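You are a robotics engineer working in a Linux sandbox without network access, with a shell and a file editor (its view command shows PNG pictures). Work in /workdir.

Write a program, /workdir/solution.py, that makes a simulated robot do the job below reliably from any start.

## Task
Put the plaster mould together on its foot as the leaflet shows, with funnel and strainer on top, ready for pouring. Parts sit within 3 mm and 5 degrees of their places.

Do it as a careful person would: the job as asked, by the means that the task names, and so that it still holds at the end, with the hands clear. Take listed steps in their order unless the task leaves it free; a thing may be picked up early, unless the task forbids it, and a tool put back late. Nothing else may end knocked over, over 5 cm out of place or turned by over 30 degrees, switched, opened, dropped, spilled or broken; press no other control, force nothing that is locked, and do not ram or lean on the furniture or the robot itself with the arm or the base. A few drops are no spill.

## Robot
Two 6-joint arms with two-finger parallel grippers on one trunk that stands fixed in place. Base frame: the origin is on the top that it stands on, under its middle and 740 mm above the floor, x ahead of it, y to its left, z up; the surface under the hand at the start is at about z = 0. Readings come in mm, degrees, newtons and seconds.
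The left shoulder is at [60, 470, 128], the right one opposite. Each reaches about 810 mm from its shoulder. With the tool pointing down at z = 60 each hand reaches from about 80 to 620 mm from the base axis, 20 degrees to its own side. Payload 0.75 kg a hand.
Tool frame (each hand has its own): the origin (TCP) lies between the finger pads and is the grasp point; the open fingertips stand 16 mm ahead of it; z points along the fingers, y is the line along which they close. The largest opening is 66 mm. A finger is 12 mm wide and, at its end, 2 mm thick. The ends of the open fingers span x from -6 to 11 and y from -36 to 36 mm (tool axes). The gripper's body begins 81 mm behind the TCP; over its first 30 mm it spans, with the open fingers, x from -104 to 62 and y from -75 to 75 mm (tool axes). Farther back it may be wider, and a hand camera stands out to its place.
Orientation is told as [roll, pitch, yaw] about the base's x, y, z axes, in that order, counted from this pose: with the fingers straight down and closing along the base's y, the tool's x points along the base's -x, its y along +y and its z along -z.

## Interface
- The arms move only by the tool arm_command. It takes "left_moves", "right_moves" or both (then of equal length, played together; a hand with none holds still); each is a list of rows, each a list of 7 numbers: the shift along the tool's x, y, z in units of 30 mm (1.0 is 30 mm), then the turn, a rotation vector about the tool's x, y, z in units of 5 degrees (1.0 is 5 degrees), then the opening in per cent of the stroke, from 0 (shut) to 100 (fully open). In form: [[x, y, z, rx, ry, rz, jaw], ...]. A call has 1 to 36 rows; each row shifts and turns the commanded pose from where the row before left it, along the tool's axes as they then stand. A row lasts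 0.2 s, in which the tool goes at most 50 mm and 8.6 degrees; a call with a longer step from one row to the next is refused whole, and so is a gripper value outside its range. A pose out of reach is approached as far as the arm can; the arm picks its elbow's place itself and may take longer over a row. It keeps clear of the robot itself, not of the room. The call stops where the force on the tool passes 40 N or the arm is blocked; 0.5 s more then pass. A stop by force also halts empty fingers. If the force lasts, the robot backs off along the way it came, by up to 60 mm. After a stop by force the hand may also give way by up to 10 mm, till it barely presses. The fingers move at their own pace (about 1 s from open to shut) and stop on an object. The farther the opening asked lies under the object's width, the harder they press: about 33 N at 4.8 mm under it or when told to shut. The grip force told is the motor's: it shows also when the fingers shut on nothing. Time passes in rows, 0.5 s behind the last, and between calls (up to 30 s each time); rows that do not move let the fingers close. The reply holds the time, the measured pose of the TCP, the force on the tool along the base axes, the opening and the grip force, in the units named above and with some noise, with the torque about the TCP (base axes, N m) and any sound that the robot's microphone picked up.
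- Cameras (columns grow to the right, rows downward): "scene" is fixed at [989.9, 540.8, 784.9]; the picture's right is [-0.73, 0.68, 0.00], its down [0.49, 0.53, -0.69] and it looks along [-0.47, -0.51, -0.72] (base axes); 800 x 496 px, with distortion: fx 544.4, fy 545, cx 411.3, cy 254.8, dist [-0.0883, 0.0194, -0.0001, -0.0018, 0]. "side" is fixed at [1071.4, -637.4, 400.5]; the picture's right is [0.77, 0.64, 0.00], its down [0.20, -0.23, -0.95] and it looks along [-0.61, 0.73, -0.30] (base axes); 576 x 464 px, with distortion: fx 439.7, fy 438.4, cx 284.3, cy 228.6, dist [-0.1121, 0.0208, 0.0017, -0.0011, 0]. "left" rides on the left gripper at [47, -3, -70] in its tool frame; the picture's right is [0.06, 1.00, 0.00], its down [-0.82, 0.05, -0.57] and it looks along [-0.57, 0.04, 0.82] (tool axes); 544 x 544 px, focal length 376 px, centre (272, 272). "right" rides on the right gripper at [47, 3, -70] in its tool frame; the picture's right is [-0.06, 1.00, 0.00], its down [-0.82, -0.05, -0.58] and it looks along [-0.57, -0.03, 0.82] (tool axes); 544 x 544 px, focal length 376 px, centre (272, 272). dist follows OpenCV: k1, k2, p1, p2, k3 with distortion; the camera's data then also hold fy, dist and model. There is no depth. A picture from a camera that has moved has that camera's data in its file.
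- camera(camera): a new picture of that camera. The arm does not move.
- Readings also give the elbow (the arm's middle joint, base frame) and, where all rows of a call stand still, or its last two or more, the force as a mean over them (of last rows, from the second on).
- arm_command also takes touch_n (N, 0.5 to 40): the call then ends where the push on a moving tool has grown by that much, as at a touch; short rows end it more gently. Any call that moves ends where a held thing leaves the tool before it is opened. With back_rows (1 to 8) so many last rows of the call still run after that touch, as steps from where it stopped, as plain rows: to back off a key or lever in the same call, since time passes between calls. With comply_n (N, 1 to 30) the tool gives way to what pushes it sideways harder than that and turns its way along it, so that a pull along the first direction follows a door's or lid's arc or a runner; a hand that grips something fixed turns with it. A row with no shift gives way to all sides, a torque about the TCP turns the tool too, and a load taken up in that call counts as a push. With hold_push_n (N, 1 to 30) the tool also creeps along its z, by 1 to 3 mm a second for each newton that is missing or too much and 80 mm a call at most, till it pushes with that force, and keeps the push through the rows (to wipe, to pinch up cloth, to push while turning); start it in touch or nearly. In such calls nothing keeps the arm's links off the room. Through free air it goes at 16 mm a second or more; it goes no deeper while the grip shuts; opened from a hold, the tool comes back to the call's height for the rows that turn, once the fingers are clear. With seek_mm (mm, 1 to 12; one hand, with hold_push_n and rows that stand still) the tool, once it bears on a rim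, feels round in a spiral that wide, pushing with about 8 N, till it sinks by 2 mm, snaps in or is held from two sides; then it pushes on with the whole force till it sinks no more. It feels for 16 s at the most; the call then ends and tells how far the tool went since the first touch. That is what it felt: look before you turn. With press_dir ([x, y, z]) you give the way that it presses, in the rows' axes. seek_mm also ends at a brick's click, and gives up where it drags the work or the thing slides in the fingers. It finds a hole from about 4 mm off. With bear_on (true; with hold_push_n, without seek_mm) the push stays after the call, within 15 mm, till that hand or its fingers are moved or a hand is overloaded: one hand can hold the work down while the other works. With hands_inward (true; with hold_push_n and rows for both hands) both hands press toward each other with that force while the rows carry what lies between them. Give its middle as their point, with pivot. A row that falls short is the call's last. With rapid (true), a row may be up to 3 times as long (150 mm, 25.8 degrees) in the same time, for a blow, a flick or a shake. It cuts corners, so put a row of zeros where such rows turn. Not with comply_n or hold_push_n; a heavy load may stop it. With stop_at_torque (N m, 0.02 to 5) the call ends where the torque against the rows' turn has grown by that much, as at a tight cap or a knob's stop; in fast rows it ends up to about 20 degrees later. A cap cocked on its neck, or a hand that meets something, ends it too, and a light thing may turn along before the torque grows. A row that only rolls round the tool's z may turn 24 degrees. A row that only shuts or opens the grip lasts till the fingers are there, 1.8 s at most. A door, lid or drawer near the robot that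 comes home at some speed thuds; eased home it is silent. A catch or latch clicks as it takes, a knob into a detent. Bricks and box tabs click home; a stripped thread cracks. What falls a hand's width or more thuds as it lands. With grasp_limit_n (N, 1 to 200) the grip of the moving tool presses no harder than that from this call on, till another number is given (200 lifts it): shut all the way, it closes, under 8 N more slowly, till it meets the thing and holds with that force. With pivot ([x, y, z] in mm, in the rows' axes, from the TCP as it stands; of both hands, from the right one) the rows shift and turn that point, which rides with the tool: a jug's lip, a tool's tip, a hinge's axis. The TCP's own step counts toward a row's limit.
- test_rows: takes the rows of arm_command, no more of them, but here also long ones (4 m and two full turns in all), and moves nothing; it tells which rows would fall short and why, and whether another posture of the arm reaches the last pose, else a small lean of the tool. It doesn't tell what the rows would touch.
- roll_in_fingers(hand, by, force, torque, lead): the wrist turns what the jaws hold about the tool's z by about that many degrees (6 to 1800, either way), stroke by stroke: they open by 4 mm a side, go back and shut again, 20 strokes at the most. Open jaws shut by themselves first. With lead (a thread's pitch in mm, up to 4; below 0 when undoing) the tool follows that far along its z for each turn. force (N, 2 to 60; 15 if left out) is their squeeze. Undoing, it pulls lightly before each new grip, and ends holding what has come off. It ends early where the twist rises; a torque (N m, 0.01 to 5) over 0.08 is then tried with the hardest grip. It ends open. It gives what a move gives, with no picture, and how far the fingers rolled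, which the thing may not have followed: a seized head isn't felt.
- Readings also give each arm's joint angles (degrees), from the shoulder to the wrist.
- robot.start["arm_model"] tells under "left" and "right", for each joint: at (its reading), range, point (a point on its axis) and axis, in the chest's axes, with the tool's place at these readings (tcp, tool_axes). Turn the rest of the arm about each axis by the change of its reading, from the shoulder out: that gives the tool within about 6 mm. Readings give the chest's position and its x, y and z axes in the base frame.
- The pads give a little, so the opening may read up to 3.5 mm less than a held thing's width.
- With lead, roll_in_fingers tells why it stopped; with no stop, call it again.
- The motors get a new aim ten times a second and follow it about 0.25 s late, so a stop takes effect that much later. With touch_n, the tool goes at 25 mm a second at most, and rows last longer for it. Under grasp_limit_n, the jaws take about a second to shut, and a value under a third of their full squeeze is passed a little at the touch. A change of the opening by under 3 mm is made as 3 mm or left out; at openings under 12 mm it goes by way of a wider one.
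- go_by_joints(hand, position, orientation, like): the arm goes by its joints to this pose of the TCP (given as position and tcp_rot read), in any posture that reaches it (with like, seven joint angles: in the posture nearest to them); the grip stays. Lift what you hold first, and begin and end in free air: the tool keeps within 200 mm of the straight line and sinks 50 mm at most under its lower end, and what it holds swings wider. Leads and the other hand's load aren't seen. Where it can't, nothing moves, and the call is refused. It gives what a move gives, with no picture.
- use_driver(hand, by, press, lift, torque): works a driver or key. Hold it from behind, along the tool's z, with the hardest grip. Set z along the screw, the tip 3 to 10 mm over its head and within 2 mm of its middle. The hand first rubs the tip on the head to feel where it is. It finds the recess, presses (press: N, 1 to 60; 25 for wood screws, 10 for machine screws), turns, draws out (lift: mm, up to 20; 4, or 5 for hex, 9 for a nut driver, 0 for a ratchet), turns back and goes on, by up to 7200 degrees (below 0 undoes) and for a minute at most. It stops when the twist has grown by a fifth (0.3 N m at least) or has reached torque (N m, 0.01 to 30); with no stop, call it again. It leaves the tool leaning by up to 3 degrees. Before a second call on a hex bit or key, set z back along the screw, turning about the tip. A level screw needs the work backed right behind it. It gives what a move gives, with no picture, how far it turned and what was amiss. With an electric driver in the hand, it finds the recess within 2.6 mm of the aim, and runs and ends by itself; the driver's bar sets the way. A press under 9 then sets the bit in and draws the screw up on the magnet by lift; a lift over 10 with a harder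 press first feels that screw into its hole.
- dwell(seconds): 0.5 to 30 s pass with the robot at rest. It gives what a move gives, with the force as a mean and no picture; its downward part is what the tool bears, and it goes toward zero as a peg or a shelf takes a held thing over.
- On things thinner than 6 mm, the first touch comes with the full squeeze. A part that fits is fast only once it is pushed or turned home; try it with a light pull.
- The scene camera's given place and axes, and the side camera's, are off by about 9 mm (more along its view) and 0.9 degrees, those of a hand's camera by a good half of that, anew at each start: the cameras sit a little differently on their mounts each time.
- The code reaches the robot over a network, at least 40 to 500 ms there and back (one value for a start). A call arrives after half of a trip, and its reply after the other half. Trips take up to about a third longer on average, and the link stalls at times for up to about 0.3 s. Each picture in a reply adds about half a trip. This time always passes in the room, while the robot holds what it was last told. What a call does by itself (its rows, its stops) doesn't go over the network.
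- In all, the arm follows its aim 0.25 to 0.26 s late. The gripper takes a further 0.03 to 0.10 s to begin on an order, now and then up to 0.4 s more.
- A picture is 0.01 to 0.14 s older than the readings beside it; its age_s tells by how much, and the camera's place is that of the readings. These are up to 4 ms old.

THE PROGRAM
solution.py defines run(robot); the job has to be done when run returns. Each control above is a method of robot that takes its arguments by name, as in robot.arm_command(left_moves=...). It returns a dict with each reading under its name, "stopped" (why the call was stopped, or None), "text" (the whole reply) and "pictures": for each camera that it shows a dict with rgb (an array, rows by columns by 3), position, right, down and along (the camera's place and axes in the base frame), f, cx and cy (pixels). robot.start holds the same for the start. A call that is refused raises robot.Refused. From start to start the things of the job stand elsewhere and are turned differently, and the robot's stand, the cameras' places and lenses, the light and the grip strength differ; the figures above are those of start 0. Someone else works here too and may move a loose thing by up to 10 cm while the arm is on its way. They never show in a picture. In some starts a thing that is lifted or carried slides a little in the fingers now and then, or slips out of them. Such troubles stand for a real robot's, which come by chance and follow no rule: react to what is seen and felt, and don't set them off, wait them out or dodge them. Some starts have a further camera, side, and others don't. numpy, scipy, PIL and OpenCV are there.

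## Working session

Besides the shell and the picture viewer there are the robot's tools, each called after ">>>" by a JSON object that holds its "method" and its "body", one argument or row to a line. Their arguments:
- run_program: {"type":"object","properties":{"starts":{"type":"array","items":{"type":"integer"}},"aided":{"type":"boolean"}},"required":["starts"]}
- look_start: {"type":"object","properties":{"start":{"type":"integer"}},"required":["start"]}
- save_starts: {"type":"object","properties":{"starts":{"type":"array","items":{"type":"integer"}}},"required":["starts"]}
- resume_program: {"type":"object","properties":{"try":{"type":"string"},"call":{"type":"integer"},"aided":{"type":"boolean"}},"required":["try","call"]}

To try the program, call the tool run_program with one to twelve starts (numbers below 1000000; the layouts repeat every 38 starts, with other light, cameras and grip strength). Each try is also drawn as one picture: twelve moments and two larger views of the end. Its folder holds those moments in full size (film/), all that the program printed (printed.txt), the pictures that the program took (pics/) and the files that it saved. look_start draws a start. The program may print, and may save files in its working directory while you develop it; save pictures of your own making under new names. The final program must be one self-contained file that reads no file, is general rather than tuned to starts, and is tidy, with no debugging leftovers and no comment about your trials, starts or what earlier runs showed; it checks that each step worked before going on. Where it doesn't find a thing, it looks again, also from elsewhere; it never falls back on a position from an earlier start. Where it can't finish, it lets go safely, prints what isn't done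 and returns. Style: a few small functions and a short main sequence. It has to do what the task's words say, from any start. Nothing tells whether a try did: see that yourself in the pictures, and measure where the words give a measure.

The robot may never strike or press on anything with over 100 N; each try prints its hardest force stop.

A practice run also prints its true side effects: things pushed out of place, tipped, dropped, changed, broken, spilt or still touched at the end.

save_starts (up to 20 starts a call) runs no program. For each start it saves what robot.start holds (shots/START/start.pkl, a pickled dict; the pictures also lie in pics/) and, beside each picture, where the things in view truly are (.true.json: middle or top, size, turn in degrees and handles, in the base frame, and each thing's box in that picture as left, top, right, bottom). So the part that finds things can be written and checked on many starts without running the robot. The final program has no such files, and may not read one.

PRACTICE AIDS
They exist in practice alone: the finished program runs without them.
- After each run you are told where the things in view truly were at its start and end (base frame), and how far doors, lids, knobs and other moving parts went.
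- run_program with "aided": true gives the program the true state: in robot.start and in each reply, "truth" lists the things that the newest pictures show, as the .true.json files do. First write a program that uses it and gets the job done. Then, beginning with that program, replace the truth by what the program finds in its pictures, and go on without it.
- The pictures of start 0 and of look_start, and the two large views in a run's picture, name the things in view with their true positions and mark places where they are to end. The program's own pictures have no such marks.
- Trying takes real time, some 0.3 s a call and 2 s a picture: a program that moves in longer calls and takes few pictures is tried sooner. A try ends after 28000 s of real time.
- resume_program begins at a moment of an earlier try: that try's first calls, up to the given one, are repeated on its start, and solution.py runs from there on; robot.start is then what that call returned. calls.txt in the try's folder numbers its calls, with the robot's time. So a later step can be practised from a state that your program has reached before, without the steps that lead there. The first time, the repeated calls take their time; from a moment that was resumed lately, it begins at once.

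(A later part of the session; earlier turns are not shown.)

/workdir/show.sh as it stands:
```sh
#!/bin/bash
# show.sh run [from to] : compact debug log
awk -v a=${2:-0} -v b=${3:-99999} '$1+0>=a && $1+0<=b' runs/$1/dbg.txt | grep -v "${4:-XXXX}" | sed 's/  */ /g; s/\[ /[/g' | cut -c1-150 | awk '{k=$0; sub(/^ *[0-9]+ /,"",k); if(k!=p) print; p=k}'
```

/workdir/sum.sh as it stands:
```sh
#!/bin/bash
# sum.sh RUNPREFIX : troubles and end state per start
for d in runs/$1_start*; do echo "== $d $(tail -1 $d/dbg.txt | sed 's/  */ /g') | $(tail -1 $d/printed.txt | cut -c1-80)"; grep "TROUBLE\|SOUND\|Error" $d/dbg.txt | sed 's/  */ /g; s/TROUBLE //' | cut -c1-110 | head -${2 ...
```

```bash
cd /workdir; ./sum.sh 020 14; ./show.sh 020_start6 0 9999 "sight\|  at \|built\|locate\|survey\|est-true\|jaw" | head -70
```

```text
== runs/020_start11  474 END cpu 56 views 89 | The mould is ready for pouring.
== runs/020_start16  1004 END cpu 80 views 140 | The mould is ready for pouring.
 452 no grip takes the wall to its place call 189
== runs/020_start18  837 END cpu 91 views 109 | The mould is ready for pouring.
 85 the wall is not where it was call 18
== runs/020_start19  3877 END cpu 263 views 497 | Not in place: wall, hoop, collar, funnel, strainer
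 664 no grip takes the wall to its place call 250
 1118 no grip takes the wall to its place call 411
 1631 no grip takes the wall to its place call 610
 1820 the wall cannot be brought over its seat call 694
 1926 the wall cannot be brought over its seat call 760
 2029 the wall cannot be brought over its seat call 826
 2048 the mould is not where it was call 838
 2201 the wall cannot be brought over its seat call 905
 2310 the wall cannot be brought over its seat call 971
 2363 the wall cannot be brought over its seat call 1007
 2465 the wall cannot be brought over its seat call 1073
 2522 the wall cannot be brought over its seat call 1111
 2640 the wall cannot be brought over its seat call 1178
 2753 the wall cannot be brought over its seat call 1244
== runs/020_start6  1516 END cpu 333 views 200 | Not in place: wall, hoop, collar, funnel, strainer
 338 no grip takes the wall to its place call 163
 515 no grip takes the wall to its place call 258
 712 no grip takes the wall to its place call 353
 896 no grip takes the wall to its place call 448
 1106 no grip takes the wall to its place call 549
 1259 stopped in row 5 (right hand): the held thing left the tool call 621
 1282 no grip takes the wall to its place call 628
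 1291 no grip takes the wall to its place call 632
 1300 no grip takes the wall to its place call 636
 1309 no grip takes the wall to its place call 640
 1317 no grip takes the wall to its place call 644
 1326 no grip takes the wall to its place call 648
 1335 no grip takes the wall to its place call 652
 1344 no grip takes the wall to its place call 656
== runs/020_start7  5165 END cpu 1004 views 710 | Not in place: wall, hoop, collar, funnel, strainer
 82 stopped in row 23 (right hand): the held thing left the tool call 26
 249 stopped in row 6 (right hand): the held thing left the tool call 109
 572 no grip takes the wall to its place call 273
 738 stopped in row 5 (right hand): the held thing left the tool call 364
 934 no grip takes the wall to its place call 465
 1116 no grip takes the wall to its place call 562
 1330 no grip takes the wall to its place call 663
 1392 stopped in row 1 (right hand): the held thing left the tool call 694
 1470 stopped in row 1 (right hand): the held thing left the tool call 729
 1626 stopped in row 5 (right hand): the held thing left the tool call 802
 1817 no grip takes the wall to its place call 901
 2017 no grip takes the wall to its place call 1006
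 2201 no grip takes the wall to its place call 1108
 2376 no grip takes the wall to its place call 1207
 62 PLAN wall seat right cost 1.38 grip az 9 lean 18 goal [471.6 -20.8 20. ] yaw 120.0 tilt 0.0 call 16
 86 PLAN wall seat right cost 0.68 grip az 9 lean 18 goal [471.6 -20.8 20. ] yaw 120.0 tilt 0.0 call 28
 131 PLAN wall seat right cost 1.84 grip az 3 lean 30 goal [471.6 -21.5 20. ] yaw -120.0 tilt 0.0 call 45
 151 PLAN wall seat right cost 0.76 grip az 3 lean 30 goal [471.6 -21.5 20. ] yaw -120.0 tilt 0.0 call 57
 175 PLAN wall table right cost 21.53 grip az 7 lean 0 goal [390.4 -140. 0. ] yaw 0.0 tilt 0.0 call 72
 205 PLAN wall table right cost 21.53 grip az 7 lean 0 goal [390.4 -140. 0. ] yaw 0.0 tilt 0.0 call 83
 228 PLAN wall table right cost 21.50 grip az 7 lean 0 goal [390.4 -140. 0. ] yaw 0.0 tilt 0.0 call 92
 242 PLAN wall table right cost 21.50 grip az 7 lean 0 goal [390.4 -140. 0. ] yaw 0.0 tilt 0.0 call 101
 256 PLAN wall table right cost 21.50 grip az 7 lean 0 goal [390.4 -140. 0. ] yaw 0.0 tilt 0.0 call 110
 269 PLAN wall table right cost 21.50 grip az 7 lean 0 goal [390.4 -140. 0. ] yaw 0.0 tilt 0.0 call 119
 284 PLAN wall table right cost 21.50 grip az 7 lean 0 goal [390.4 -140. 0. ] yaw 0.0 tilt 0.0 call 128
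 297 PLAN wall table right cost 21.50 grip az 7 lean 0 goal [390.4 -140. 0. ] yaw 0.0 tilt 0.0 call 137
 310 PLAN wall table right cost 21.50 grip az 7 lean 0 goal [390.4 -140. 0. ] yaw 0.0 tilt 0.0 call 145
 323 PLAN wall table right cost 21.50 grip az 7 lean 0 goal [390.4 -140. 0. ] yaw 0.0 tilt 0.0 call 154
 338 PLAN wall table right cost 21.50 grip az 7 lean 0 goal [390.4 -140. 0. ] yaw 0.0 tilt 0.0 call 163
 338 TROUBLE no grip takes the wall to its place call 163
 350 PLAN wall table right cost 21.57 grip az -7 lean 0 goal [390.4 -140. 0. ] yaw 0.0 tilt 0.0 call 167
 373 PLAN wall table right cost 21.57 grip az -7 lean 0 goal [390.4 -140. 0. ] yaw 0.0 tilt 0.0 call 177
 386 PLAN wall table right cost 21.70 grip az 6 lean 6 goal [350.4 -120. 0. ] yaw 0.0 tilt 0.0 call 185
 408 PLAN wall table right cost 21.65 grip az 6 lean 6 goal [390.4 -140. 0. ] yaw 0.0 tilt 0.0 call 195
 423 PLAN wall table right cost 21.68 grip az -6 lean 6 goal [390.4 -140. 0. ] yaw 0.0 tilt 0.0 call 204
 445 PLAN wall table right cost 21.51 grip az -6 lean 6 goal [390.4 -140. 0. ] yaw 0.0 tilt 0.0 call 214
 458 PLAN wall table right cost 21.75 grip az -8 lean 6 goal [350.4 -120. 0. ] yaw 0.0 tilt 0.0 call 222
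 472 PLAN wall table right cost 21.62 grip az -8 lean 6 goal [390.4 -140. 0. ] yaw 0.0 tilt 0.0 call 231
 487 PLAN wall table right cost 21.59 grip az -7 lean 0 goal [330.4 -80. 0. ] yaw 0.0 tilt 0.0 call 240
 500 PLAN wall table right cost 21.55 grip az -7 lean 0 goal [390.4 -140. 0. ] yaw 0.0 tilt 0.0 call 249
 515 PLAN wall table right cost 21.72 grip az -6 lean 6 goal [390.4 -140. 0. ] yaw 0.0 tilt 0.0 call 258
 515 TROUBLE no grip takes the wall to its place call 258
 530 PLAN wall table right cost 21.78 grip az 8 lean 6 goal [330.4 -80. 0. ] yaw 0.0 tilt 0.0 call 262
 553 PLAN wall table right cost 21.86 grip az 8 lean 6 goal [390.4 -140. 0. ] yaw 0.0 tilt 0.0 call 272
 567 PLAN wall table right cost 21.71 grip az 8 lean 6 goal [350.4 -120. 0. ] yaw 0.0 tilt 0.0 call 281
 582 PLAN wall table right cost 22.01 grip az 8 lean 6 goal [527.7 -168.6 0. ] yaw 105.0 tilt 0.0 call 290
 604 PLAN wall table right cost 21.91 grip az 8 lean 12 goal [390.4 -140. 0. ] yaw 0.0 tilt 0.0 call 299
 616 PLAN wall table right cost 21.62 grip az 8 lean 12 goal [390.4 -140. 0. ] yaw 0.0 tilt 0.0 call 308
 636 PLAN wall table right cost 22.00 grip az -6 lean 6 goal [350.4 -120. 0. ] yaw 0.0 tilt 0.0 call 316
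 660 PLAN wall table right cost 21.53 grip az -6 lean 6 goal [390.4 -140. 0. ] yaw 0.0 tilt 0.0 call 326
 675 PLAN wall table right cost 21.82 grip az 8 lean 12 goal [390.4 -140. 0. ] yaw 0.0 tilt 0.0 call 335
 699 PLAN wall table right cost 21.64 grip az 8 lean 12 goal [390.4 -140. 0. ] yaw 0.0 tilt 0.0 call 345
 712 PLAN wall table right cost 21.87 grip az -6 lean 6 goal [330.4 -80. 0. ] yaw 0.0 tilt 0.0 call 353
 712 TROUBLE no grip takes the wall to its place call 353
 726 PLAN wall table right cost 22.24 grip az 8 lean 6 goal [330.4 -80. 0. ] yaw 0.0 tilt 0.0 call 357
 741 PLAN wall table right cost 21.89 grip az 8 lean 6 goal [390.4 -140. 0. ] yaw 0.0 tilt 0.0 call 366
 754 PLAN wall table right cost 21.94 grip az -6 lean 6 goal [350.4 -120. 0. ] yaw 0.0 tilt 0.0 call 374
 779 PLAN wall table right cost 21.98 grip az -6 lean 6 goal [350.4 -120. 0. ] yaw 0.0 tilt 0.0 call 385
 794 PLAN wall table right cost 22.28 grip az -9 lean 18 goal [490.4 -140. 0. ] yaw 0.0 tilt 0.0 call 393
 812 PLAN wall table right cost 21.56 grip az -9 lean 18 goal [330.4 -80. 0. ] yaw 0.0 tilt 0.0 call 403
 827 PLAN wall table right cost 21.82 grip az -0 lean 0 goal [390.4 -140. 0. ] yaw 0.0 tilt 0.0 call 412
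 852 PLAN wall table right cost 21.98 grip az -0 lean 0 goal [350.4 -120. 0. ] yaw 0.0 tilt 0.0 call 422
 865 PLAN wall table right cost 22.24 grip az -1 lean 6 goal [330.4 -80. 0. ] yaw 0.0 tilt 0.0 call 430
 881 PLAN wall table right cost 21.80 grip az -1 lean 6 goal [350.4 -120. 0. ] yaw 0.0 tilt 0.0 call 439
 896 PLAN wall table right cost 21.96 grip az -7 lean 0 goal [350.4 -120. 0. ] yaw 0.0 tilt 0.0 call 448
 896 TROUBLE no grip takes the wall to its place call 448
 910 PLAN wall table right cost 22.04 grip az 5 lean 12 goal [520. -110.4 0. ] yaw -90.0 tilt 0.0 call 452
 930 PLAN wall table right cost 21.91 grip az 5 lean 12 goal [520. -110.4 0. ] yaw -90.0 tilt 0.0 call 465
 951 PLAN wall table right cost 22.49 grip az -8 lean 12 goal [520. -110.4 0. ] yaw -90.0 tilt 0.0 call 474
 973 PLAN wall table right cost 22.04 grip az -8 lean 12 goal [330.4 -80. 0. ] yaw 0.0 tilt 0.0 call 485
 1004 PLAN wall table right cost 21.62 grip az -6 lean 6 goal [350.4 -120. 0. ] yaw 0.0 tilt 0.0 call 496
 1021 PLAN wall table right cost 21.58 grip az -6 lean 6 goal [330.4 -80. 0. ] yaw 0.0 tilt 0.0 call 505
 1034 PLAN wall table right cost 21.76 grip az -7 lean 0 goal [390.4 -140. 0. ] yaw 0.0 tilt 0.0 call 513
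 1052 PLAN wall table right cost 21.64 grip az -7 lean 0 goal [350.4 -120. 0. ] yaw 0.0 tilt 0.0 call 522
 1065 PLAN wall table right cost 22.16 grip az -2 lean 12 goal [520. -110.4 0. ] yaw -90.0 tilt 0.0 call 530
 1089 PLAN wall table right cost 22.21 grip az -2 lean 12 goal [390.4 -140. 0. ] yaw 0.0 tilt 0.0 call 540
 1106 PLAN wall table right cost 22.10 grip az 6 lean 6 goal [330.4 -80. 0. ] yaw 0.0 tilt 0.0 call 549
 1106 TROUBLE no grip takes the wall to its place call 549
 1121 PLAN wall table right cost 21.89 grip az 1 lean 6 goal [390.4 -140. 0. ] yaw 0.0 tilt 0.0 call 553
 1144 PLAN wall table right cost 21.75 grip az 1 lean 6 goal [330.4 -80. 0. ] yaw 0.0 tilt 0.0 call 563
 1160 PLAN wall table right cost 22.39 grip az 6 lean 6 goal [390.4 -140. 0. ] yaw 0.0 tilt 0.0 call 571
 1185 PLAN wall table right cost 21.92 grip az 6 lean 6 goal [330.4 -80. 0. ] yaw 0.0 tilt 0.0 call 581
 1198 PLAN wall table right cost 21.76 grip az -8 lean 6 goal [390.4 -140. 0. ] yaw 0.0 tilt 0.0 call 589
 1226 PLAN wall table right cost 21.70 grip az -8 lean 6 goal [350.4 -120. 0. ] yaw 0.0 tilt 0.0 call 602
```

```bash
cd /workdir; diff v/src_019/55_grips.py src/55_grips.py | grep '^<' | head -60; grep -n JOINT_RANGE v/src_019/40_arm.py | head -1; cat dev/t23.py; cat src/20_shapes.py
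```

```text
< def scoop_grips(end, cost):
<     """Grips for a wall on its face: one fingertip slides along the table and under an end of it,
<     which tips up into line. The end's frame lies at that fingertip, with z out of the wall."""
<     grips = pinches([end @ turn("y", 31) @ across(0, FULL_OPENING / 2, 0)], [0], 0, 31, cost, seats=False)
<     held = pinches([end @ across(0, 21, 0)], [0], 0, 31)
<     return [grip._replace(held=level.pose, lead_in=shift(*(18 * end[:3, 2] + (3, 0, 0))) @ grip.pose, opening=FULL_OPENING)
<     WALL: sum([pinches([across(a, 30.6, 83)], range(-42, 43, 6), 11.5, 33, (a / 20) ** 2) for a in range(-14, 15, 7)]
<               + [edge_grips(side, roll) for side in (-1, 1) for roll in (15, 28)]
<               + [scoop_grips(shift(11.4, 0, 75.5), 5), scoop_grips(shift(11.7, 0, 9) @ FLIP, 8)], []),
<         places, rest = [(*spot, 0) for spot in bench.spots], thing.pose if kind == "aside" else thing.shape.rests[0]
<         near_mould = norm((thing.pivot - bench.foot.pivot)[:2]) < 50
<         around = {hand: bench.obstacles(hand if holders else None, [thing] + bench.built * bool(near_mould)) for hand in bench.hands}
<         starts = [(hand, grips, own + grip_costs(hand, shape, [from_above(thing.pose)], grips, around[hand])[0])
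<                 chosen, totals = cheapest(hand, shape, paths, choice, np.where([g.seats for g in choice], costs, np.inf), beside)
<             finishes = {hand: np.where([grip.seats for grip in grips], own + grip_costs(hand, shape, paths, grips, beside).min(0), np.inf)
<                         for hand in bench.hands}
4:JOINT_RANGE = np.array([[-100, -75, 36, -165, 12, -168], [100, 66, 160, 165, 121, 168]])
from lib import *
class R: pass
r=R(); r.start=start(0); b=Bench(r)
np.set_printoptions(precision=0)
for fy in (-10,40,90):
  print('fy',fy)
  for h in b.hands:
    if (fy>0)!=(h.side=='left') and fy!=-10: continue
    for az in (0,7,14,21,28):
        row=[]
        for lean in (18,24,30,36,42,48,54):
            best=(-99,0)
            for g in pinches([across(a,30.6,83) for a in (az,-az)],(lean,-lean),9,32):
                seat=shift(470,fy,20); P=[seat,seat@shift(48,0,28),seat@shift(14,0,20)]
                js=np.array([h.joints(p@g.pose) for p in (P[0],P[2])])
                m=joint_margin(js).min()
                if m>best[0]: best=(m,js[:,2].min())
            row.append('%3.0f/%3.0f'%best)
        print('  ',h.side[0],'az',az,' '.join(row))
# ---------------------------------------------------------------- shapes of the parts

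def line(start, end, spacing=2.5):
    """Points along an edge, each followed by the edge's direction."""
    start, end = np.array(start, float), np.array(end, float)
    count = max(1, round(norm(end - start) / spacing))
    points = start + (end - start) * (np.arange(count)[:, None] + 0.5) / count
    return np.hstack([points, np.tile(unit(end - start), (count, 1))])


def ring(radius, z, half_angle):
    count = round(np.radians(2 * half_angle) * radius / 2.5)
    angle = np.radians(half_angle) * ((2 * np.arange(count) + 1) / count - 1)
    cos, sin = np.cos(angle), np.sin(angle)
    return np.column_stack([radius * cos, radius * sin, z + 0 * cos, -sin, cos, 0 * cos])


def box_edges(low, high):
    corners = [np.where([k & 1, k & 2, k & 4], high, low) for k in range(8)]
    return [line(corners[k], corners[k | bit]) for k in range(8) for bit in (1, 2, 4) if not k & bit]


class Shape:
    """A turned part: its (radius, height) profile, the corners of it that show as rings, and
    the stretches of it that show as an outline. Lugs and handles are boxes."""

    def __init__(self, name, colour, profile, rings, sides, boxes=(), lines=(), half_angle=180, spin=0, rests=(0,)):
        self.name, self.colour, self.half_angle, self.spin = name, colour, half_angle, spin
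        self.profile, self.sides, self.boxes = np.array(profile, float), sides, np.array(boxes, float)
        self.fixed_edges = np.vstack([ring(*profile[i], half_angle) for i in rings] + list(lines)
                                     + [edge for box in boxes for edge in box_edges(*box)])
        rims = [ring(r, z, half_angle)[:, :3] for r, z in profile if r > 1]
        self.hull = np.vstack(rims + [self.fixed_edges[:, :3]])
        outline = np.vstack([line((*a, 0), (*b, 0))[:, :2] for a, b in zip(profile, profile[1:] + profile[:1])])
        self.skin = np.vstack([ring(r, z, half_angle)[:, :3] for r, z in outline if r > 1]
                              + [np.mgrid[[slice(a, b, 2) for a, b in zip(*box)]].reshape(3, -1).T for box in boxes])
        self.sparse = self.hull[np.unique(np.round(self.hull / 19), axis=0, return_index=True)[1]]
        self.middle = (self.hull.min(0) + self.hull.max(0)) / 2
        self.radius = norm(self.hull - self.middle, axis=1).max()
        self.rests = [self.grounded(turn("y", angle)) for angle in rests]
        section = np.zeros((400, 300), np.uint8)
        cv2.fillPoly(section, [np.round((self.profile + [0, 2]) * 64).astype(np.int32)], 1, shift=4)
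        self.depth = cv2.distanceTransform(section, cv2.DIST_L2, 3) / 4

    def grounded(self, pose):
        """The pose shifted so that the part touches the table, with its middle over the origin."""
        return shift(*-np.r_[apply(pose, self.middle)[:2], apply(pose, self.hull)[:, 2].min()]) @ pose

    def contains(self, points):
        x, y, z = np.moveaxis(points, -1, 0)
        radius = np.hypot(x, y)
        rows, columns = np.clip(z * 4 + 8.5, 0, 399).astype(int), np.minimum(radius * 4 + 0.5, 299).astype(int)
        inside = self.depth[rows, columns] > 0.45
        if self.half_angle < 180:
            key = np.maximum(0, 3.1 - 0.8 * abs(radius - KEY_RADIUS))
            inside &= 0.866 * x - 0.5 * abs(y) > 0.45 - np.sign(y) * key
        for low, high in self.boxes:
            inside |= ((points > low + 0.3) & (points < high - 0.3)).all(-1)
        return inside

    def edges(self, eye):
        """The fixed edges, and the outline of the round faces as seen from the eye."""
        found = [self.fixed_edges]
        for i in self.sides:
            (r0, z0), (r1, z1) = self.profile[i], self.profile[i + 1]
            cos = (r0 - (r1 - r0) / (z1 - z0) * (z0 - eye[2])) / max(np.hypot(eye[0], eye[1]), 1e-6)
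            for sign in (-1, 1) if abs(cos) < 1 else ():
                angle = wrap(bearing(eye) + sign * np.degrees(np.arccos(cos)))
                if abs(angle) < self.half_angle:
                    found.append(line(*apply(turn("z", angle), [(r0, 0, z0), (r1, 0, z1)])))
        return np.vstack(found)


KEY_RADIUS = 40.8
WALL_PROFILE = [(50.9, 0), (50.9, 66.2), (46.9, 66.2), (46.9, 88.1), (44.85, 90), (23.1, 90), (20.9, 88),
                (20.9, 83.1), (16.4, 83.1), (16.3, 76), (17.5, 70), (20.3, 62), (24.3, 55), (28.3, 48),
                (31, 42), (32.1, 36), (31.7, 30), (30.3, 22), (27.9, 15), (23.3, 7), (17.7, 0)]


def wall_face_edges(side, key_width):
    """The edges of one joint face of a wall: its groove (side -1) or its tongue (side 1)."""
    def at(radius, z, height=0.0):
        return apply(turn("z", 60 * side), (radius, height - 0.15 * side, z))

    inner, outer = KEY_RADIUS - key_width, KEY_RADIUS + key_width
    outline = WALL_PROFILE[:4], [(inner, 90)] + WALL_PROFILE[5:] + [(inner, 0), (inner, 90)]
    edges = [line(at(*a), at(*b)) for chain in outline for a, b in zip(chain, chain[1:])]
    edges += [line(at(KEY_RADIUS, 0, 3.1), at(KEY_RADIUS, 90, 3.1)), line(at(outer, 0), at(outer, 66))]
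    return edges + [line(at(r, z), at(KEY_RADIUS, z, 3.1)) for r in (inner, outer) for z in (0, 90)]


FOOT = Shape("foot", "pale", [(0, 0), (66, 0), (66, 28.3), (64.5, 30), (54.1, 30), (52, 28), (52, 20), (0, 20)],
             rings=[1, 2, 3, 4, 5, 6], sides=[1])
WALL = Shape("wall", "pale", WALL_PROFILE, rings=[0, 1, 2, 3, 4, 5, 8, 20], sides=[0, 2], half_angle=59.8,
             lines=wall_face_edges(-1, 4.2) + wall_face_edges(1, 3.8), spin=360, rests=(0, 90, -90))
HOOP = Shape("hoop", "red", [(48.3, 0), (50.8, 0), (50.8, 18), (48.4, 18)], rings=[0, 1, 2, 3], sides=[1], spin=180,
             boxes=[((50.5, -6.2, 1.5), (73, 6.2, 16.5)), ((-73, -6.2, 1.5), (-50.5, 6.2, 16.5))])
COLLAR = Shape("collar", "pale", [(14.2, 0), (19.5, 0), (20, 6.5), (29, 6.5), (29, 29.3), (28.4, 30.5),
                                   (15.6, 30.5), (14.2, 29)], rings=[0, 1, 3, 4, 5, 6], sides=[3], rests=(0, 90, 180))
FUNNEL = Shape("funnel", "blue", [(9.7, 0), (12, 0), (13.4, 4.2), (13.4, 20.1), (21.1, 20.1), (41, 50), (41, 64),
                                  (38, 64), (38, 51), (18.5, 23), (9.7, 22)],
               rings=[0, 1, 3, 4, 5, 6, 7], sides=[1, 2, 4, 5], rests=(180, 59))
STRAINER = Shape("strainer", "pale", [(0, 0), (34.6, 0), (34.6, 11.5), (43, 11.5), (43, 13.9), (32.3, 13.9),
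                                      (31.9, 1), (0, 1)], rings=[1, 3, 4, 5, 6], sides=[1], spin=360,
                 boxes=[((42.6, -5.9, 13.3), (91.7, 5.9, 21))], rests=(0, 175))


class Gripper:
    """The room that a gripper takes at some opening, in its tool frame."""
    middle, radius = np.array([0.0, 0.0, -70.0]), 150.0

    def __init__(self, width, margin):
        self.width, self.margin = width, margin

    def contains(self, points):
        x, y, z = np.moveaxis(points, -1, 0)
        back, out, margin = 16 - z, abs(y) - self.width / 2, self.margin
        finger = ((back > -margin) & (back < 100) & (out > -margin) & (out < np.minimum(2 + 0.45 * back, 34) + margin)
                  & (x > -1.4 - 0.36 * back - margin) & (x < np.minimum(8.7 + 0.21 * back, 22) + margin))
        knuckle = (z < -30) & (z > -85) & (out > -margin) & (out < 34 + margin) & (x > 0) & (x < 24 + margin)
        body = (z < -78) & (abs(y) < np.where(z > -112, 70, 35)) & (abs(x + 5) < 35)
        return finger | knuckle | body


class Thing:
    """A shape at a pose. Its doubt, a covariance, tells by what step that pose may be off."""

    def __init__(self, shape, pose, doubt=None):
        self.shape, self.pose, self.doubt = shape, pose, doubt
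        self.score, self.seen, self.step = 0.0, 0, None

    @property
    def pivot(self):
        return apply(self.pose, self.shape.middle)
```

```bash
cd /workdir; for r in 019_start16 019_start10 019_start4 019_start5 020_start16 020_start19; do echo == $r; grep "PLAN wall" runs/$r/dbg.txt | grep "seat" | grep "yaw -\?[0-2]\.[0-9] tilt" | sed 's/  */ /g' | cut -c1-120 | head -5; done; ./show.sh 020_start19 0 700 "sight\|  at \|built\|locate\|survey\|est-true\|jaw" | head -50
```

```text
== 019_start16
 454 PLAN wall seat left cost 2.45 grip az 25 lean 42 goal [470.4 -18.8 20. ] yaw -1.8 tilt 0.0 call 161
 487 PLAN wall seat left cost 0.00 grip az 25 lean 42 goal [470.4 -18.8 20. ] yaw -1.8 tilt 0.0 call 173
 536 PLAN wall seat left cost 0.00 grip az 25 lean 42 goal [470.4 -18.8 20. ] yaw -1.8 tilt 0.0 call 195
 567 PLAN wall seat left cost 0.00 grip az 25 lean 42 goal [470.4 -18.8 20. ] yaw -1.8 tilt 0.0 call 214
 591 PLAN wall seat left cost 0.00 grip az 25 lean 42 goal [470.4 -18.8 20. ] yaw -1.8 tilt 0.0 call 228
== 019_start10
 334 PLAN wall seat right cost 2.02 grip az -24 lean 36 goal [479.6 -22.5 20. ] yaw -0.5 tilt 0.0 call 137
 358 PLAN wall seat right cost 0.00 grip az -24 lean 36 goal [479.6 -22.5 20. ] yaw -0.5 tilt 0.0 call 148
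== 019_start4
 332 PLAN wall seat right cost 2.04 grip az -24 lean 36 goal [473.9 -19.2 20. ] yaw -0.9 tilt 0.0 call 133
 354 PLAN wall seat right cost 0.12 grip az -24 lean 36 goal [473.9 -19.2 20. ] yaw -0.9 tilt 0.0 call 144
== 019_start5
 251 PLAN wall seat right cost 1.93 grip az -24 lean 36 goal [466.3 -20.1 20. ] yaw 0.2 tilt 0.0 call 106
 280 PLAN wall seat right cost 0.00 grip az -24 lean 36 goal [466.3 -20.1 20. ] yaw 0.2 tilt 0.0 call 117
== 020_start16
 343 PLAN wall seat right cost 2.54 grip az -8 lean 36 goal [470.6 -18.6 20. ] yaw 0.2 tilt 0.0 call 132
 386 PLAN wall seat right cost 2.54 grip az -8 lean 36 goal [470.6 -18.6 20. ] yaw 0.2 tilt 0.0 call 151
 418 PLAN wall seat right cost 2.54 grip az -8 lean 36 goal [470.6 -18.6 20. ] yaw 0.2 tilt 0.0 call 170
 452 PLAN wall seat right cost 2.54 grip az -8 lean 36 goal [470.6 -18.6 20. ] yaw 0.2 tilt 0.0 call 189
 462 PLAN wall seat right cost 2.69 grip az -8 lean 36 goal [470.6 -18.6 20. ] yaw 0.2 tilt 0.0 call 193
== 020_start19
 1752 PLAN wall seat right cost 3.13 grip az -8 lean 36 goal [467.8 -12.7 20. ] yaw -0.0 tilt 0.0 call 651
 1769 PLAN wall seat right cost 0.49 grip az -8 lean 36 goal [467.8 -12.7 20. ] yaw -0.0 tilt 0.0 call 662
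 1848 PLAN wall seat right cost 2.59 grip az -14 lean 30 goal [467.8 -12.7 20. ] yaw -0.0 tilt 0.0 call 708
 1875 PLAN wall seat right cost 0.71 grip az -14 lean 30 goal [467.8 -12.7 20. ] yaw -0.0 tilt 0.0 call 728
 1952 PLAN wall seat right cost 2.63 grip az -8 lean 36 goal [467.8 -12.7 20. ] yaw -0.0 tilt 0.0 call 774
 48 PLAN wall seat right cost 0.84 grip az 3 lean 24 goal [467.2 -12.4 20. ] yaw 120.0 tilt 0.0 call 12
 76 PLAN wall seat right cost 0.00 grip az 3 lean 24 goal [467.2 -12.4 20. ] yaw 120.0 tilt 0.0 call 23
 130 PLAN wall seat right cost 1.68 grip az 4 lean 24 goal [467.2 -13.1 20. ] yaw -120.1 tilt 0.0 call 41
 150 PLAN wall table right cost 3.18 grip az 4 lean 24 goal [370.4 -120. 0. ] yaw 0.0 tilt 0.0 call 51
 173 PLAN wall seat right cost 1.68 grip az 4 lean 24 goal [467.2 -13.1 20. ] yaw -120.1 tilt 0.0 call 60
 186 PLAN wall seat right cost 1.05 grip az 4 lean 24 goal [467.2 -13.1 20. ] yaw -120.1 tilt 0.0 call 70
 220 PLAN wall swivel right cost 1.69 grip az -3 lean 90 goal [564.3 -457.1 -9.8] yaw 87.6 tilt 88.9 call 86
 251 SWIVEL [-10.6 -20.6 -0. 0. -0. -30. ]
 262 PLAN wall swivel right cost 1.79 grip az -3 lean 90 goal [589.4 -453.1 -8.3] yaw 141.2 tilt 89.2 call 101
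 294 SWIVEL [9.6 -19.3 -0. 0. 0. -30. ]
 304 PLAN wall swivel right cost 1.81 grip az -3 lean 90 goal [570.7 -453.5 -8.3] yaw 140.2 tilt 89.3 call 116
 338 SWIVEL [-12.3 -19.4 0. -0. -0. -30. ]
 348 PLAN wall swivel right cost 1.80 grip az -3 lean 90 goal [594.5 -453.3 -8.3] yaw 141.1 tilt 89.2 call 132
 391 SWIVEL [9.6 -19.4 -0. 0. -0. -30. ]
 401 PLAN wall swivel right cost 1.73 grip az -3 lean 90 goal [576.3 -453.7 -8.2] yaw 132.8 tilt 89.2 call 155
 438 SWIVEL [-12.3 -19.3 0. 0. -0. -30. ]
 449 PLAN wall swivel right cost 1.75 grip az -3 lean 90 goal [579.2 -453.5 -7.9] yaw 134.1 tilt 89.4 call 174
 482 SWIVEL [-12.3 -19.4 -0. 0. -0. -30. ]
 493 PLAN wall swivel right cost 1.76 grip az -3 lean 90 goal [584.7 -454.2 -8.3] yaw 128.8 tilt 89.2 call 190
 528 SWIVEL [-12.3 -19.4 0. 0. 0. -30. ]
 538 PLAN wall swivel right cost 1.76 grip az -3 lean 90 goal [586. -454.5 -7.9] yaw 131.5 tilt 89.4 call 207
 572 SWIVEL [-12.3 -19.5 -0. 0. 0. -30. ]
 583 PLAN wall swivel right cost 1.76 grip az -3 lean 90 goal [588.1 -455.1 -8.1] yaw 129.9 tilt 89.3 call 223
 614 SWIVEL [-12.1 -19.5 0. -0. 0. -30. ]
 624 PLAN wall swivel right cost 1.74 grip az -3 lean 90 goal [578.2 -452.9 -8.6] yaw 140.9 tilt 89.1 call 237
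 654 SWIVEL [-11.6 -19.4 -0. -0. -0. -15. ]
 664 PLAN wall swivel right cost 1.74 grip az -3 lean 90 goal [580.1 -453.1 -8.3] yaw 143.1 tilt 89.2 call 250
 664 TROUBLE no grip takes the wall to its place call 250
 672 PLAN wall swivel right cost 1.86 grip az -3 lean 90 goal [580.1 -453.1 -8.3] yaw 143.1 tilt 89.2 call 252
 700 SWIVEL [-11.6 -19.3 0. 0. 0. -15. ]
```

```bash
cd /workdir; ./show.sh 020_start19 700 1900 "sight\|  at \|built\|locate\|survey\|est-true\|jaw" | head -80; ./show.sh 020_start19 220 340 "locate\|survey" | head -50
```

```text
 700 SWIVEL [-11.6 -19.3 0. 0. 0. -15. ]
 710 PLAN wall swivel right cost 1.83 grip az -3 lean 90 goal [580. -453. -7.8] yaw 143.5 tilt 89.4 call 266
 740 SWIVEL [-11.6 -19.5 0. 0. -0. -15. ]
 750 PLAN wall swivel right cost 1.72 grip az -3 lean 90 goal [581.5 -453.3 -8.1] yaw 138.9 tilt 89.3 call 279
 781 SWIVEL [-11.6 -19.3 -0. -0. 0. -15. ]
 791 PLAN wall swivel right cost 1.71 grip az -3 lean 90 goal [582.1 -453.5 -8.5] yaw 137.7 tilt 89.1 call 292
 822 SWIVEL [-11.7 -19.3 0. -0. 0. -15. ]
 832 PLAN wall swivel right cost 1.66 grip az -3 lean 90 goal [616.3 -455.8 -7.9] yaw 116.6 tilt 89.1 call 305
 863 SWIVEL [9.9 -19.4 0. 0. 0. -30. ]
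 873 PLAN wall swivel right cost 1.75 grip az -3 lean 90 goal [588.6 -453.3 -7.9] yaw 129.1 tilt 89.3 call 318
 907 SWIVEL [-11.6 -19.3 0. -0. -0. -15. ]
 918 PLAN wall swivel right cost 1.57 grip az -3 lean 90 goal [590.1 -453.8 -8.1] yaw 136.6 tilt 89.2 call 333
 954 SWIVEL [-11.6 -19.3 0. 0. 0. -15. ]
 964 PLAN wall swivel right cost 1.83 grip az -3 lean 90 goal [590.6 -453.7 -7.9] yaw 140.5 tilt 89.3 call 350
 1000 SWIVEL [-11.6 -19.4 -0. -0. 0. -15. ]
 1010 PLAN wall swivel right cost 1.88 grip az -3 lean 90 goal [603. -457.2 -8.1] yaw 124.6 tilt 89.3 call 366
 1051 SWIVEL [-12.3 -19.5 -0. 0. -0. -30. ]
 1062 PLAN wall swivel right cost 1.79 grip az -3 lean 90 goal [593.6 -456.8 -8.1] yaw 141.4 tilt 89.5 call 387
 1107 SWIVEL [-11.5 -19.4 0. 0. -0. -15. ]
 1118 PLAN wall swivel right cost 1.89 grip az -3 lean 90 goal [606. -438. -7.8] yaw 134.4 tilt 89.3 call 411
 1118 TROUBLE no grip takes the wall to its place call 411
 1126 PLAN wall swivel right cost 1.81 grip az -3 lean 90 goal [606.1 -460.7 -7.8] yaw 119.4 tilt 89.3 call 413
 1169 SWIVEL [-12.3 -19.5 0. 0. 0. -30. ]
 1180 PLAN wall swivel right cost 2.08 grip az -3 lean 90 goal [596.3 -457. -8.1] yaw 137.6 tilt 89.3 call 437
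 1214 SWIVEL [-11.7 -19.3 0. -0. -0. -15. ]
 1224 PLAN wall swivel right cost 2.03 grip az -3 lean 90 goal [597.5 -457.7 -8.1] yaw 135.5 tilt 89.2 call 452
 1263 SWIVEL [-11.6 -19.3 0. 0. 0. -15. ]
 1273 PLAN wall swivel right cost 2.06 grip az -3 lean 90 goal [598.4 -458. -8.5] yaw 136.4 tilt 89.2 call 471
 1320 SWIVEL [-11.6 -19.3 0. -0. -0. -15. ]
 1330 PLAN wall swivel right cost 1.90 grip az -3 lean 90 goal [611.6 -462.3 -8.3] yaw 118.4 tilt 89.2 call 495
 1367 SWIVEL [-12.4 -19.5 -0. -0. -0. -30. ]
 1378 PLAN wall swivel right cost 2.02 grip az -3 lean 90 goal [612.1 -440. -8.7] yaw 136.3 tilt 89.1 call 512
 1424 SWIVEL [-0.6 -0.3 0. 0. 0. -15. ]
 1435 PLAN wall swivel right cost 1.64 grip az -3 lean 90 goal [602.2 -459.3 -7.9] yaw 136.4 tilt 89.3 call 536
 1472 SWIVEL [-11.6 -19.4 0. 0. 0. -15. ]
 1482 PLAN wall swivel right cost 2.01 grip az 2 lean 90 goal [624.9 -460.4 -8.2] yaw 135.2 tilt 89.3 call 553
 1516 SWIVEL [10.4 -19.2 0. -0. -0. -15. ]
 1527 PLAN wall swivel right cost 1.63 grip az -3 lean 90 goal [592.2 -441.7 -8.1] yaw 121.4 tilt 89.1 call 568
 1568 SWIVEL [-22.6 -0.3 0. -0. -0. -15. ]
 1579 PLAN wall swivel right cost 1.98 grip az -3 lean 90 goal [625.3 -445.6 -8.2] yaw 122.2 tilt 89.3 call 589
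 1620 SWIVEL [-1.5 -0.5 0. -0. 0. -30. ]
 1631 PLAN wall swivel right cost 1.75 grip az -3 lean 90 goal [606.4 -460.4 -7.9] yaw 135.2 tilt 89.4 call 610
 1631 TROUBLE no grip takes the wall to its place call 610
 1639 PLAN wall swivel right cost 2.02 grip az -3 lean 90 goal [606.2 -445.9 -7.9] yaw 120.2 tilt 89.4 call 612
 1670 SWIVEL [-23.5 -0.5 0. -0. 0. -30. ]
 1681 PLAN wall table right cost 11.44 grip az 4 lean 31 goal [330.4 -120. 0. ] yaw 0.0 tilt 0.0 call 627
 1718 PLAN wall table right cost 3.83 grip az 4 lean 31 goal [370.4 -120. 0. ] yaw 0.0 tilt 0.0 call 640
 1752 PLAN wall seat right cost 3.13 grip az -8 lean 36 goal [467.8 -12.7 20. ] yaw -0.0 tilt 0.0 call 651
 1769 PLAN wall seat right cost 0.49 grip az -8 lean 36 goal [467.8 -12.7 20. ] yaw -0.0 tilt 0.0 call 662
 1820 TROUBLE the wall cannot be brought over its seat call 694
 1827 PLAN wall table right cost 4.34 grip az -8 lean 36 goal [539.1 -79.1 0. ] yaw -45.0 tilt 0.0 call 698
 1848 PLAN wall seat right cost 2.59 grip az -14 lean 30 goal [467.8 -12.7 20. ] yaw -0.0 tilt 0.0 call 708
 1875 PLAN wall seat right cost 0.71 grip az -14 lean 30 goal [467.8 -12.7 20. ] yaw -0.0 tilt 0.0 call 728
 220 built wall [0.4 0.5 20.5] yaw 119.9 tilt 0.2 0.86 529 est-true [-0.3 0.1 0.4] yaw -0.1 truetilt 0 
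 220 built wall [0.4 -0.5 20.6] yaw -120.0 tilt 0.2 0.78 470 est-true [0.6 0.3 0.6] yaw -0.0 truetilt 0 
 220 PLAN wall swivel right cost 1.69 grip az -3 lean 90 goal [564.3 -457.1 -9.8] yaw 87.6 tilt 88.9 call 86
 231 sight 33 wall 0.91 moved [2.8 1.4 3.5 0.1 -0.7 0.3] est-true [0.9 2.3 2.6] yaw 62.9 truetilt 89
 233 sight 34 wall 0.91 moved [-0.1 0. -0.3 -0.1 0.1 -0.2] est-true [0.9 2.3 2.3] yaw 57.0 truetilt 89
 237 sight 35 wall 0.94 moved [0.1 0.1 0.4 0.1 0.1 0.1] est-true [1. 2.4 2.7] yaw 59.7 truetilt 89
 239 sight 36 wall 0.94 moved [-0.2 -0.1 -0.2 -0. 0.1 -0.1] est-true [0.7 2.3 2.4] yaw 57.5 truetilt 89
 251 SWIVEL [-10.6 -20.6 -0. 0. -0. -30. ]
 262 foot [467.4 -12.7 0. ] yaw 0.0 tilt 0.0 0.69 est-true [0. 0. 0.] yaw 0.0 truetilt 0
 262 hoop [611.4 360.1 5.4] yaw 84.0 tilt 0.2 0.82 est-true [-2.1 4.8 -4.6] yaw 2.0 truetilt 0
 262 collar [500.5 350.8 10.3] yaw 0.0 tilt 0.0 0.83 est-true [-3.9 0.5 0.5] yaw 0.0 truetilt 0
 262 funnel [455.3 224. 72.1] yaw -180.0 tilt 179.9 0.83 est-true [0.8 -1.3 -1.9] yaw 0.0 truetilt 180
 262 strainer [396. 336.3 10.8] yaw 94.8 tilt 0.7 0.85 est-true [-4.6 -2.9 0. ] yaw 1.8 truetilt 0
 262 wall [555.5 -436.9 -8.3] yaw 171.2 tilt 89.2 0.88 est-true [-0.6 4.9 0.4] yaw 88.2 truetilt 89
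 262 PLAN wall swivel right cost 1.79 grip az -3 lean 90 goal [589.4 -453.1 -8.3] yaw 141.2 tilt 89.2 call 101
 272 sight 38 wall 0.89 moved [1.1 -2.3 2. -0.7 0.3 -0.3] est-true [0.5 2.6 2.3] yaw 58.8 truetilt 89
 276 sight 39 wall 0.92 moved [-0.2 0.2 0.2 -0. 0.1 -0.1] est-true [0.3 2.7 2.5] yaw 54.9 truetilt 89
 281 sight 40 wall 0.94 moved [0.3 -0.3 0.1 0.1 -0.1 0. ] est-true [0.6 2.4 2.6] yaw 60.8 truetilt 89
 294 SWIVEL [9.6 -19.3 -0. 0. 0. -30. ]
 304 foot [467.4 -12.7 0. ] yaw 0.0 tilt 0.0 0.69 est-true [0. 0. 0.] yaw 0.0 truetilt 0
 304 hoop [611.4 360.1 5.4] yaw 84.0 tilt 0.2 0.82 est-true [-2.1 4.8 -4.6] yaw 2.0 truetilt 0
 304 collar [500.5 350.8 10.3] yaw 0.0 tilt 0.0 0.83 est-true [-3.9 0.5 0.5] yaw 0.0 truetilt 0
 304 funnel [455.3 224. 72.1] yaw -180.0 tilt 179.9 0.83 est-true [0.8 -1.3 -1.9] yaw 0.0 truetilt 180
 304 strainer [396. 336.3 10.8] yaw 94.8 tilt 0.7 0.85 est-true [-4.6 -2.9 0. ] yaw 1.8 truetilt 0
 304 wall [558.8 -436.8 -8.3] yaw 170.2 tilt 89.3 0.86 est-true [-1.3 4.6 0.3] yaw 88.2 truetilt 89
 304 PLAN wall swivel right cost 1.81 grip az -3 lean 90 goal [570.7 -453.5 -8.3] yaw 140.2 tilt 89.3 call 116
 315 sight 42 wall 0.92 moved [1.5 -2.4 2.2 -0.6 0.2 -0.3] est-true [0.2 2.2 2.5] yaw 61.9 truetilt 89
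 320 sight 43 wall 0.92 moved [-0.1 0.3 -0.1 -0.2 0.2 -0.1] est-true [0.1 2.5 2.4] yaw 52.7 truetilt 89
 325 sight 44 wall 0.93 moved [-0. -0.2 0.1 0.1 -0.1 -0.1] est-true [0.1 2.4 2.5] yaw 57.0 truetilt 89
 338 SWIVEL [-12.3 -19.4 0. -0. -0. -30. ]
```

```bash
cd /workdir; ./show.sh 020_start19 1745 1930 "sight\|survey\|est-true" | head -60; ./show.sh 020_start16 340 560 "sight\|survey\|est-true" | head -60
```

```text
 1750 jaw right 44 -> 44.5
 1752 PLAN wall seat right cost 3.13 grip az -8 lean 36 goal [467.8 -12.7 20. ] yaw -0.0 tilt 0.0 call 651
 1767 jaw right 0 -> 32.3
 1769 PLAN wall seat right cost 0.49 grip az -8 lean 36 goal [467.8 -12.7 20. ] yaw -0.0 tilt 0.0 call 662
 1780 locate 177 left [-0.2 -0.2 -0.1 0.8 -1.3 3.6 -11.2 -0.4 -1.2] [0.66, 0.9, 0.78]
 1780 at [51.1 -39.3 40. ] yaw -0.5 tilt 0.2 w 31.9 trim [0.3 1. -1. -0.8 0. 0.8]
 1788 at [12.9 -7.6 35.9] yaw -0.3 tilt 0.8 w 31.9 trim [0.3 0.8 -1. -0.8 0.4 0.7]
 1793 at [10.7 -7.5 32.6] yaw -0.3 tilt 1.2 w 31.9 trim [0.3 1. -1. -0.8 0.6 0.8]
 1798 at [12.8 -6.6 33.6] yaw -0.3 tilt 0.8 w 31.9 trim [0.3 1.1 -1. -0.8 0.7 0.8]
 1803 at [10.7 -7.8 31.4] yaw -0.5 tilt 1.1 w 31.9 trim [0.3 1.2 -1. -0.8 0.7 0.8]
 1809 at [10.5 -7.7 31.1] yaw -0.3 tilt 0.8 w 31.9 trim [0.3 1.2 -1. -0.8 0.7 0.8]
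 1815 at [11.2 -7.5 31.5] yaw -0.5 tilt 1.2 w 31.9 trim [0.3 1.2 -1. -0.8 0.6 0.8]
 1820 at [11. -7.9 31.5] yaw -0.3 tilt 1.0 w 31.9 trim [0.3 1.1 -1. -0.8 0.7 0.8]
 1820 TROUBLE the wall cannot be brought over its seat call 694
 1823 jaw left 66 -> 66.1
 1826 jaw right 0 -> 31.9
 1827 PLAN wall table right cost 4.34 grip az -8 lean 36 goal [539.1 -79.1 0. ] yaw -45.0 tilt 0.0 call 698
 1846 jaw right 45 -> 44.8
 1848 PLAN wall seat right cost 2.59 grip az -14 lean 30 goal [467.8 -12.7 20. ] yaw -0.0 tilt 0.0 call 708
 1873 jaw right 0 -> 31.9
 1875 PLAN wall seat right cost 0.71 grip az -14 lean 30 goal [467.8 -12.7 20. ] yaw -0.0 tilt 0.0 call 728
 1886 locate 193 left [-0.1 -0.1 -0.3 0.8 -1.3 3.5 -12.7 -1.2 -0.5] [0.67, 0.71, 0.62]
 1886 at [46.3 -40.6 40.2] yaw 0.6 tilt 1.2 w 31.5 trim [0.3 1.1 -1. -0.8 0.8 0.8]
 1893 at [10.2 -6.8 34. ] yaw -0.7 tilt 1.2 w 31.5 trim [0.3 1. -1. -0.8 0.7 0.8]
 1898 at [10. -8.1 31.6] yaw -0.2 tilt 1.3 w 31.5 trim [0.3 1.2 -1. -0.8 0.8 0.7]
 1904 at [11.5 -7.6 31.8] yaw -0.5 tilt 1.2 w 31.5 trim [0.3 1.1 -1. -0.8 0.7 0.7]
 1909 at [10.3 -8.2 31.9] yaw -0.1 tilt 1.4 w 31.5 trim [0.3 1.2 -1. -0.8 0.8 0.7]
 1915 at [11.3 -7. 31.4] yaw -0.4 tilt 0.9 w 31.5 trim [0.3 1.2 -1. -0.8 0.8 0.7]
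 1920 at [9.6 -8. 31.9] yaw -0.3 tilt 1.4 w 31.5 trim [0.3 1.2 -1. -0.8 0.8 0.8]
 1926 at [9.7 -8.3 31.9] yaw -0.0 tilt 1.3 w 31.2 trim [0.3 1.2 -1. -0.8 0.8 0.7]
 1926 TROUBLE the wall cannot be brought over its seat call 760
 1929 jaw left 66 -> 66.1
 341 jaw right 45 -> 44.5
 343 PLAN wall seat right cost 2.54 grip az -8 lean 36 goal [470.6 -18.6 20. ] yaw 0.2 tilt 0.0 call 132
 368 jaw right 0 -> 32.5
 370 PLAN wall table right cost 4.04 grip az -8 lean 36 goal [330.4 -80. 0. ] yaw 0.0 tilt 0.0 call 143
 384 jaw right 46 -> 45.8
 386 PLAN wall seat right cost 2.54 grip az -8 lean 36 goal [470.6 -18.6 20. ] yaw 0.2 tilt 0.0 call 151
 399 jaw right 0 -> 32.5
 401 PLAN wall table right cost 4.04 grip az -8 lean 36 goal [330.4 -80. 0. ] yaw 0.0 tilt 0.0 call 161
 416 jaw right 46 -> 46.2
 418 PLAN wall seat right cost 2.54 grip az -8 lean 36 goal [470.6 -18.6 20. ] yaw 0.2 tilt 0.0 call 170
 431 jaw right 0 -> 31.9
 433 PLAN wall table right cost 4.04 grip az -8 lean 36 goal [330.4 -80. 0. ] yaw 0.0 tilt 0.0 call 180
 449 jaw right 46 -> 46.0
 452 PLAN wall seat right cost 2.54 grip az -8 lean 36 goal [470.6 -18.6 20. ] yaw 0.2 tilt 0.0 call 189
 452 TROUBLE no grip takes the wall to its place call 189
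 454 jaw left 66 -> 65.9
 457 jaw right 46 -> 45.8
 459 jaw right 60 -> 59.9
 462 PLAN wall seat right cost 2.69 grip az -8 lean 36 goal [470.6 -18.6 20. ] yaw 0.2 tilt 0.0 call 193
 475 jaw right 0 -> 31.9
 477 PLAN wall table right cost 4.46 grip az -8 lean 36 goal [350.4 -120. 0. ] yaw 0.0 tilt 0.0 call 203
 492 jaw right 46 -> 45.8
 495 PLAN wall seat right cost 2.89 grip az -8 lean 36 goal [470.6 -18.6 20. ] yaw 0.2 tilt 0.0 call 211
 507 jaw right 0 -> 32.5
 509 PLAN wall table right cost 4.35 grip az -8 lean 36 goal [350.4 -120. 0. ] yaw 0.0 tilt 0.0 call 221
 523 jaw right 46 -> 46.0
 525 PLAN wall seat right cost 2.73 grip az -8 lean 36 goal [470.6 -18.6 20. ] yaw 0.2 tilt 0.0 call 229
 536 jaw right 0 -> 31.5
 538 PLAN wall table right cost 4.36 grip az -8 lean 36 goal [350.4 -120. 0. ] yaw 0.0 tilt 0.0 call 238
 554 jaw right 46 -> 45.6
 557 PLAN wall seat right cost 2.89 grip az -8 lean 36 goal [470.6 -18.6 20. ] yaw 0.2 tilt 0.0 call 247
```

```bash
cd /workdir; cat dev/mv2.py; python dev/mv2.py 020_start19 664 694 | head -40
```

```text
from lib import *
M=pickle.load(open(f'../runs/{sys.argv[1]}/moves.pkl','rb'));a,b=map(int,sys.argv[2:4])
class R: pass
r=R(); r.start=start(0); H={s:Hand(r,s) for s in('left','right')}
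np.set_printoptions(precision=1)
for m in M:
    if a<=m['call']<=b:
        h=H[m['side']]; P=[h.links(q,m['error'])[1][:3,3] for q in (m['q0'],m['path'][-1],m['got'])]
        print(m['call'],m['side'][0],len(m['path']),'dq',m['path'][-1]-m['q0'],'missq',m['got']-m['path'][-1],'want',P[1]-P[0],'miss',P[2]-P[1],'F',np.round(m['F']))
  File "/workdir/dev/mv2.py", line 2, in <module>
    M=pickle.load(open(f'../runs/{sys.argv[1]}/moves.pkl','rb'));a,b=map(int,sys.argv[2:4])
                  ~~~~^^^^^^^^^^^^^^^^^^^^^^^^^^^^^^^^^^^^^^^^^
FileNotFoundError: [Errno 2] No such file or directory: '../runs/020_start19/moves.pkl'
```

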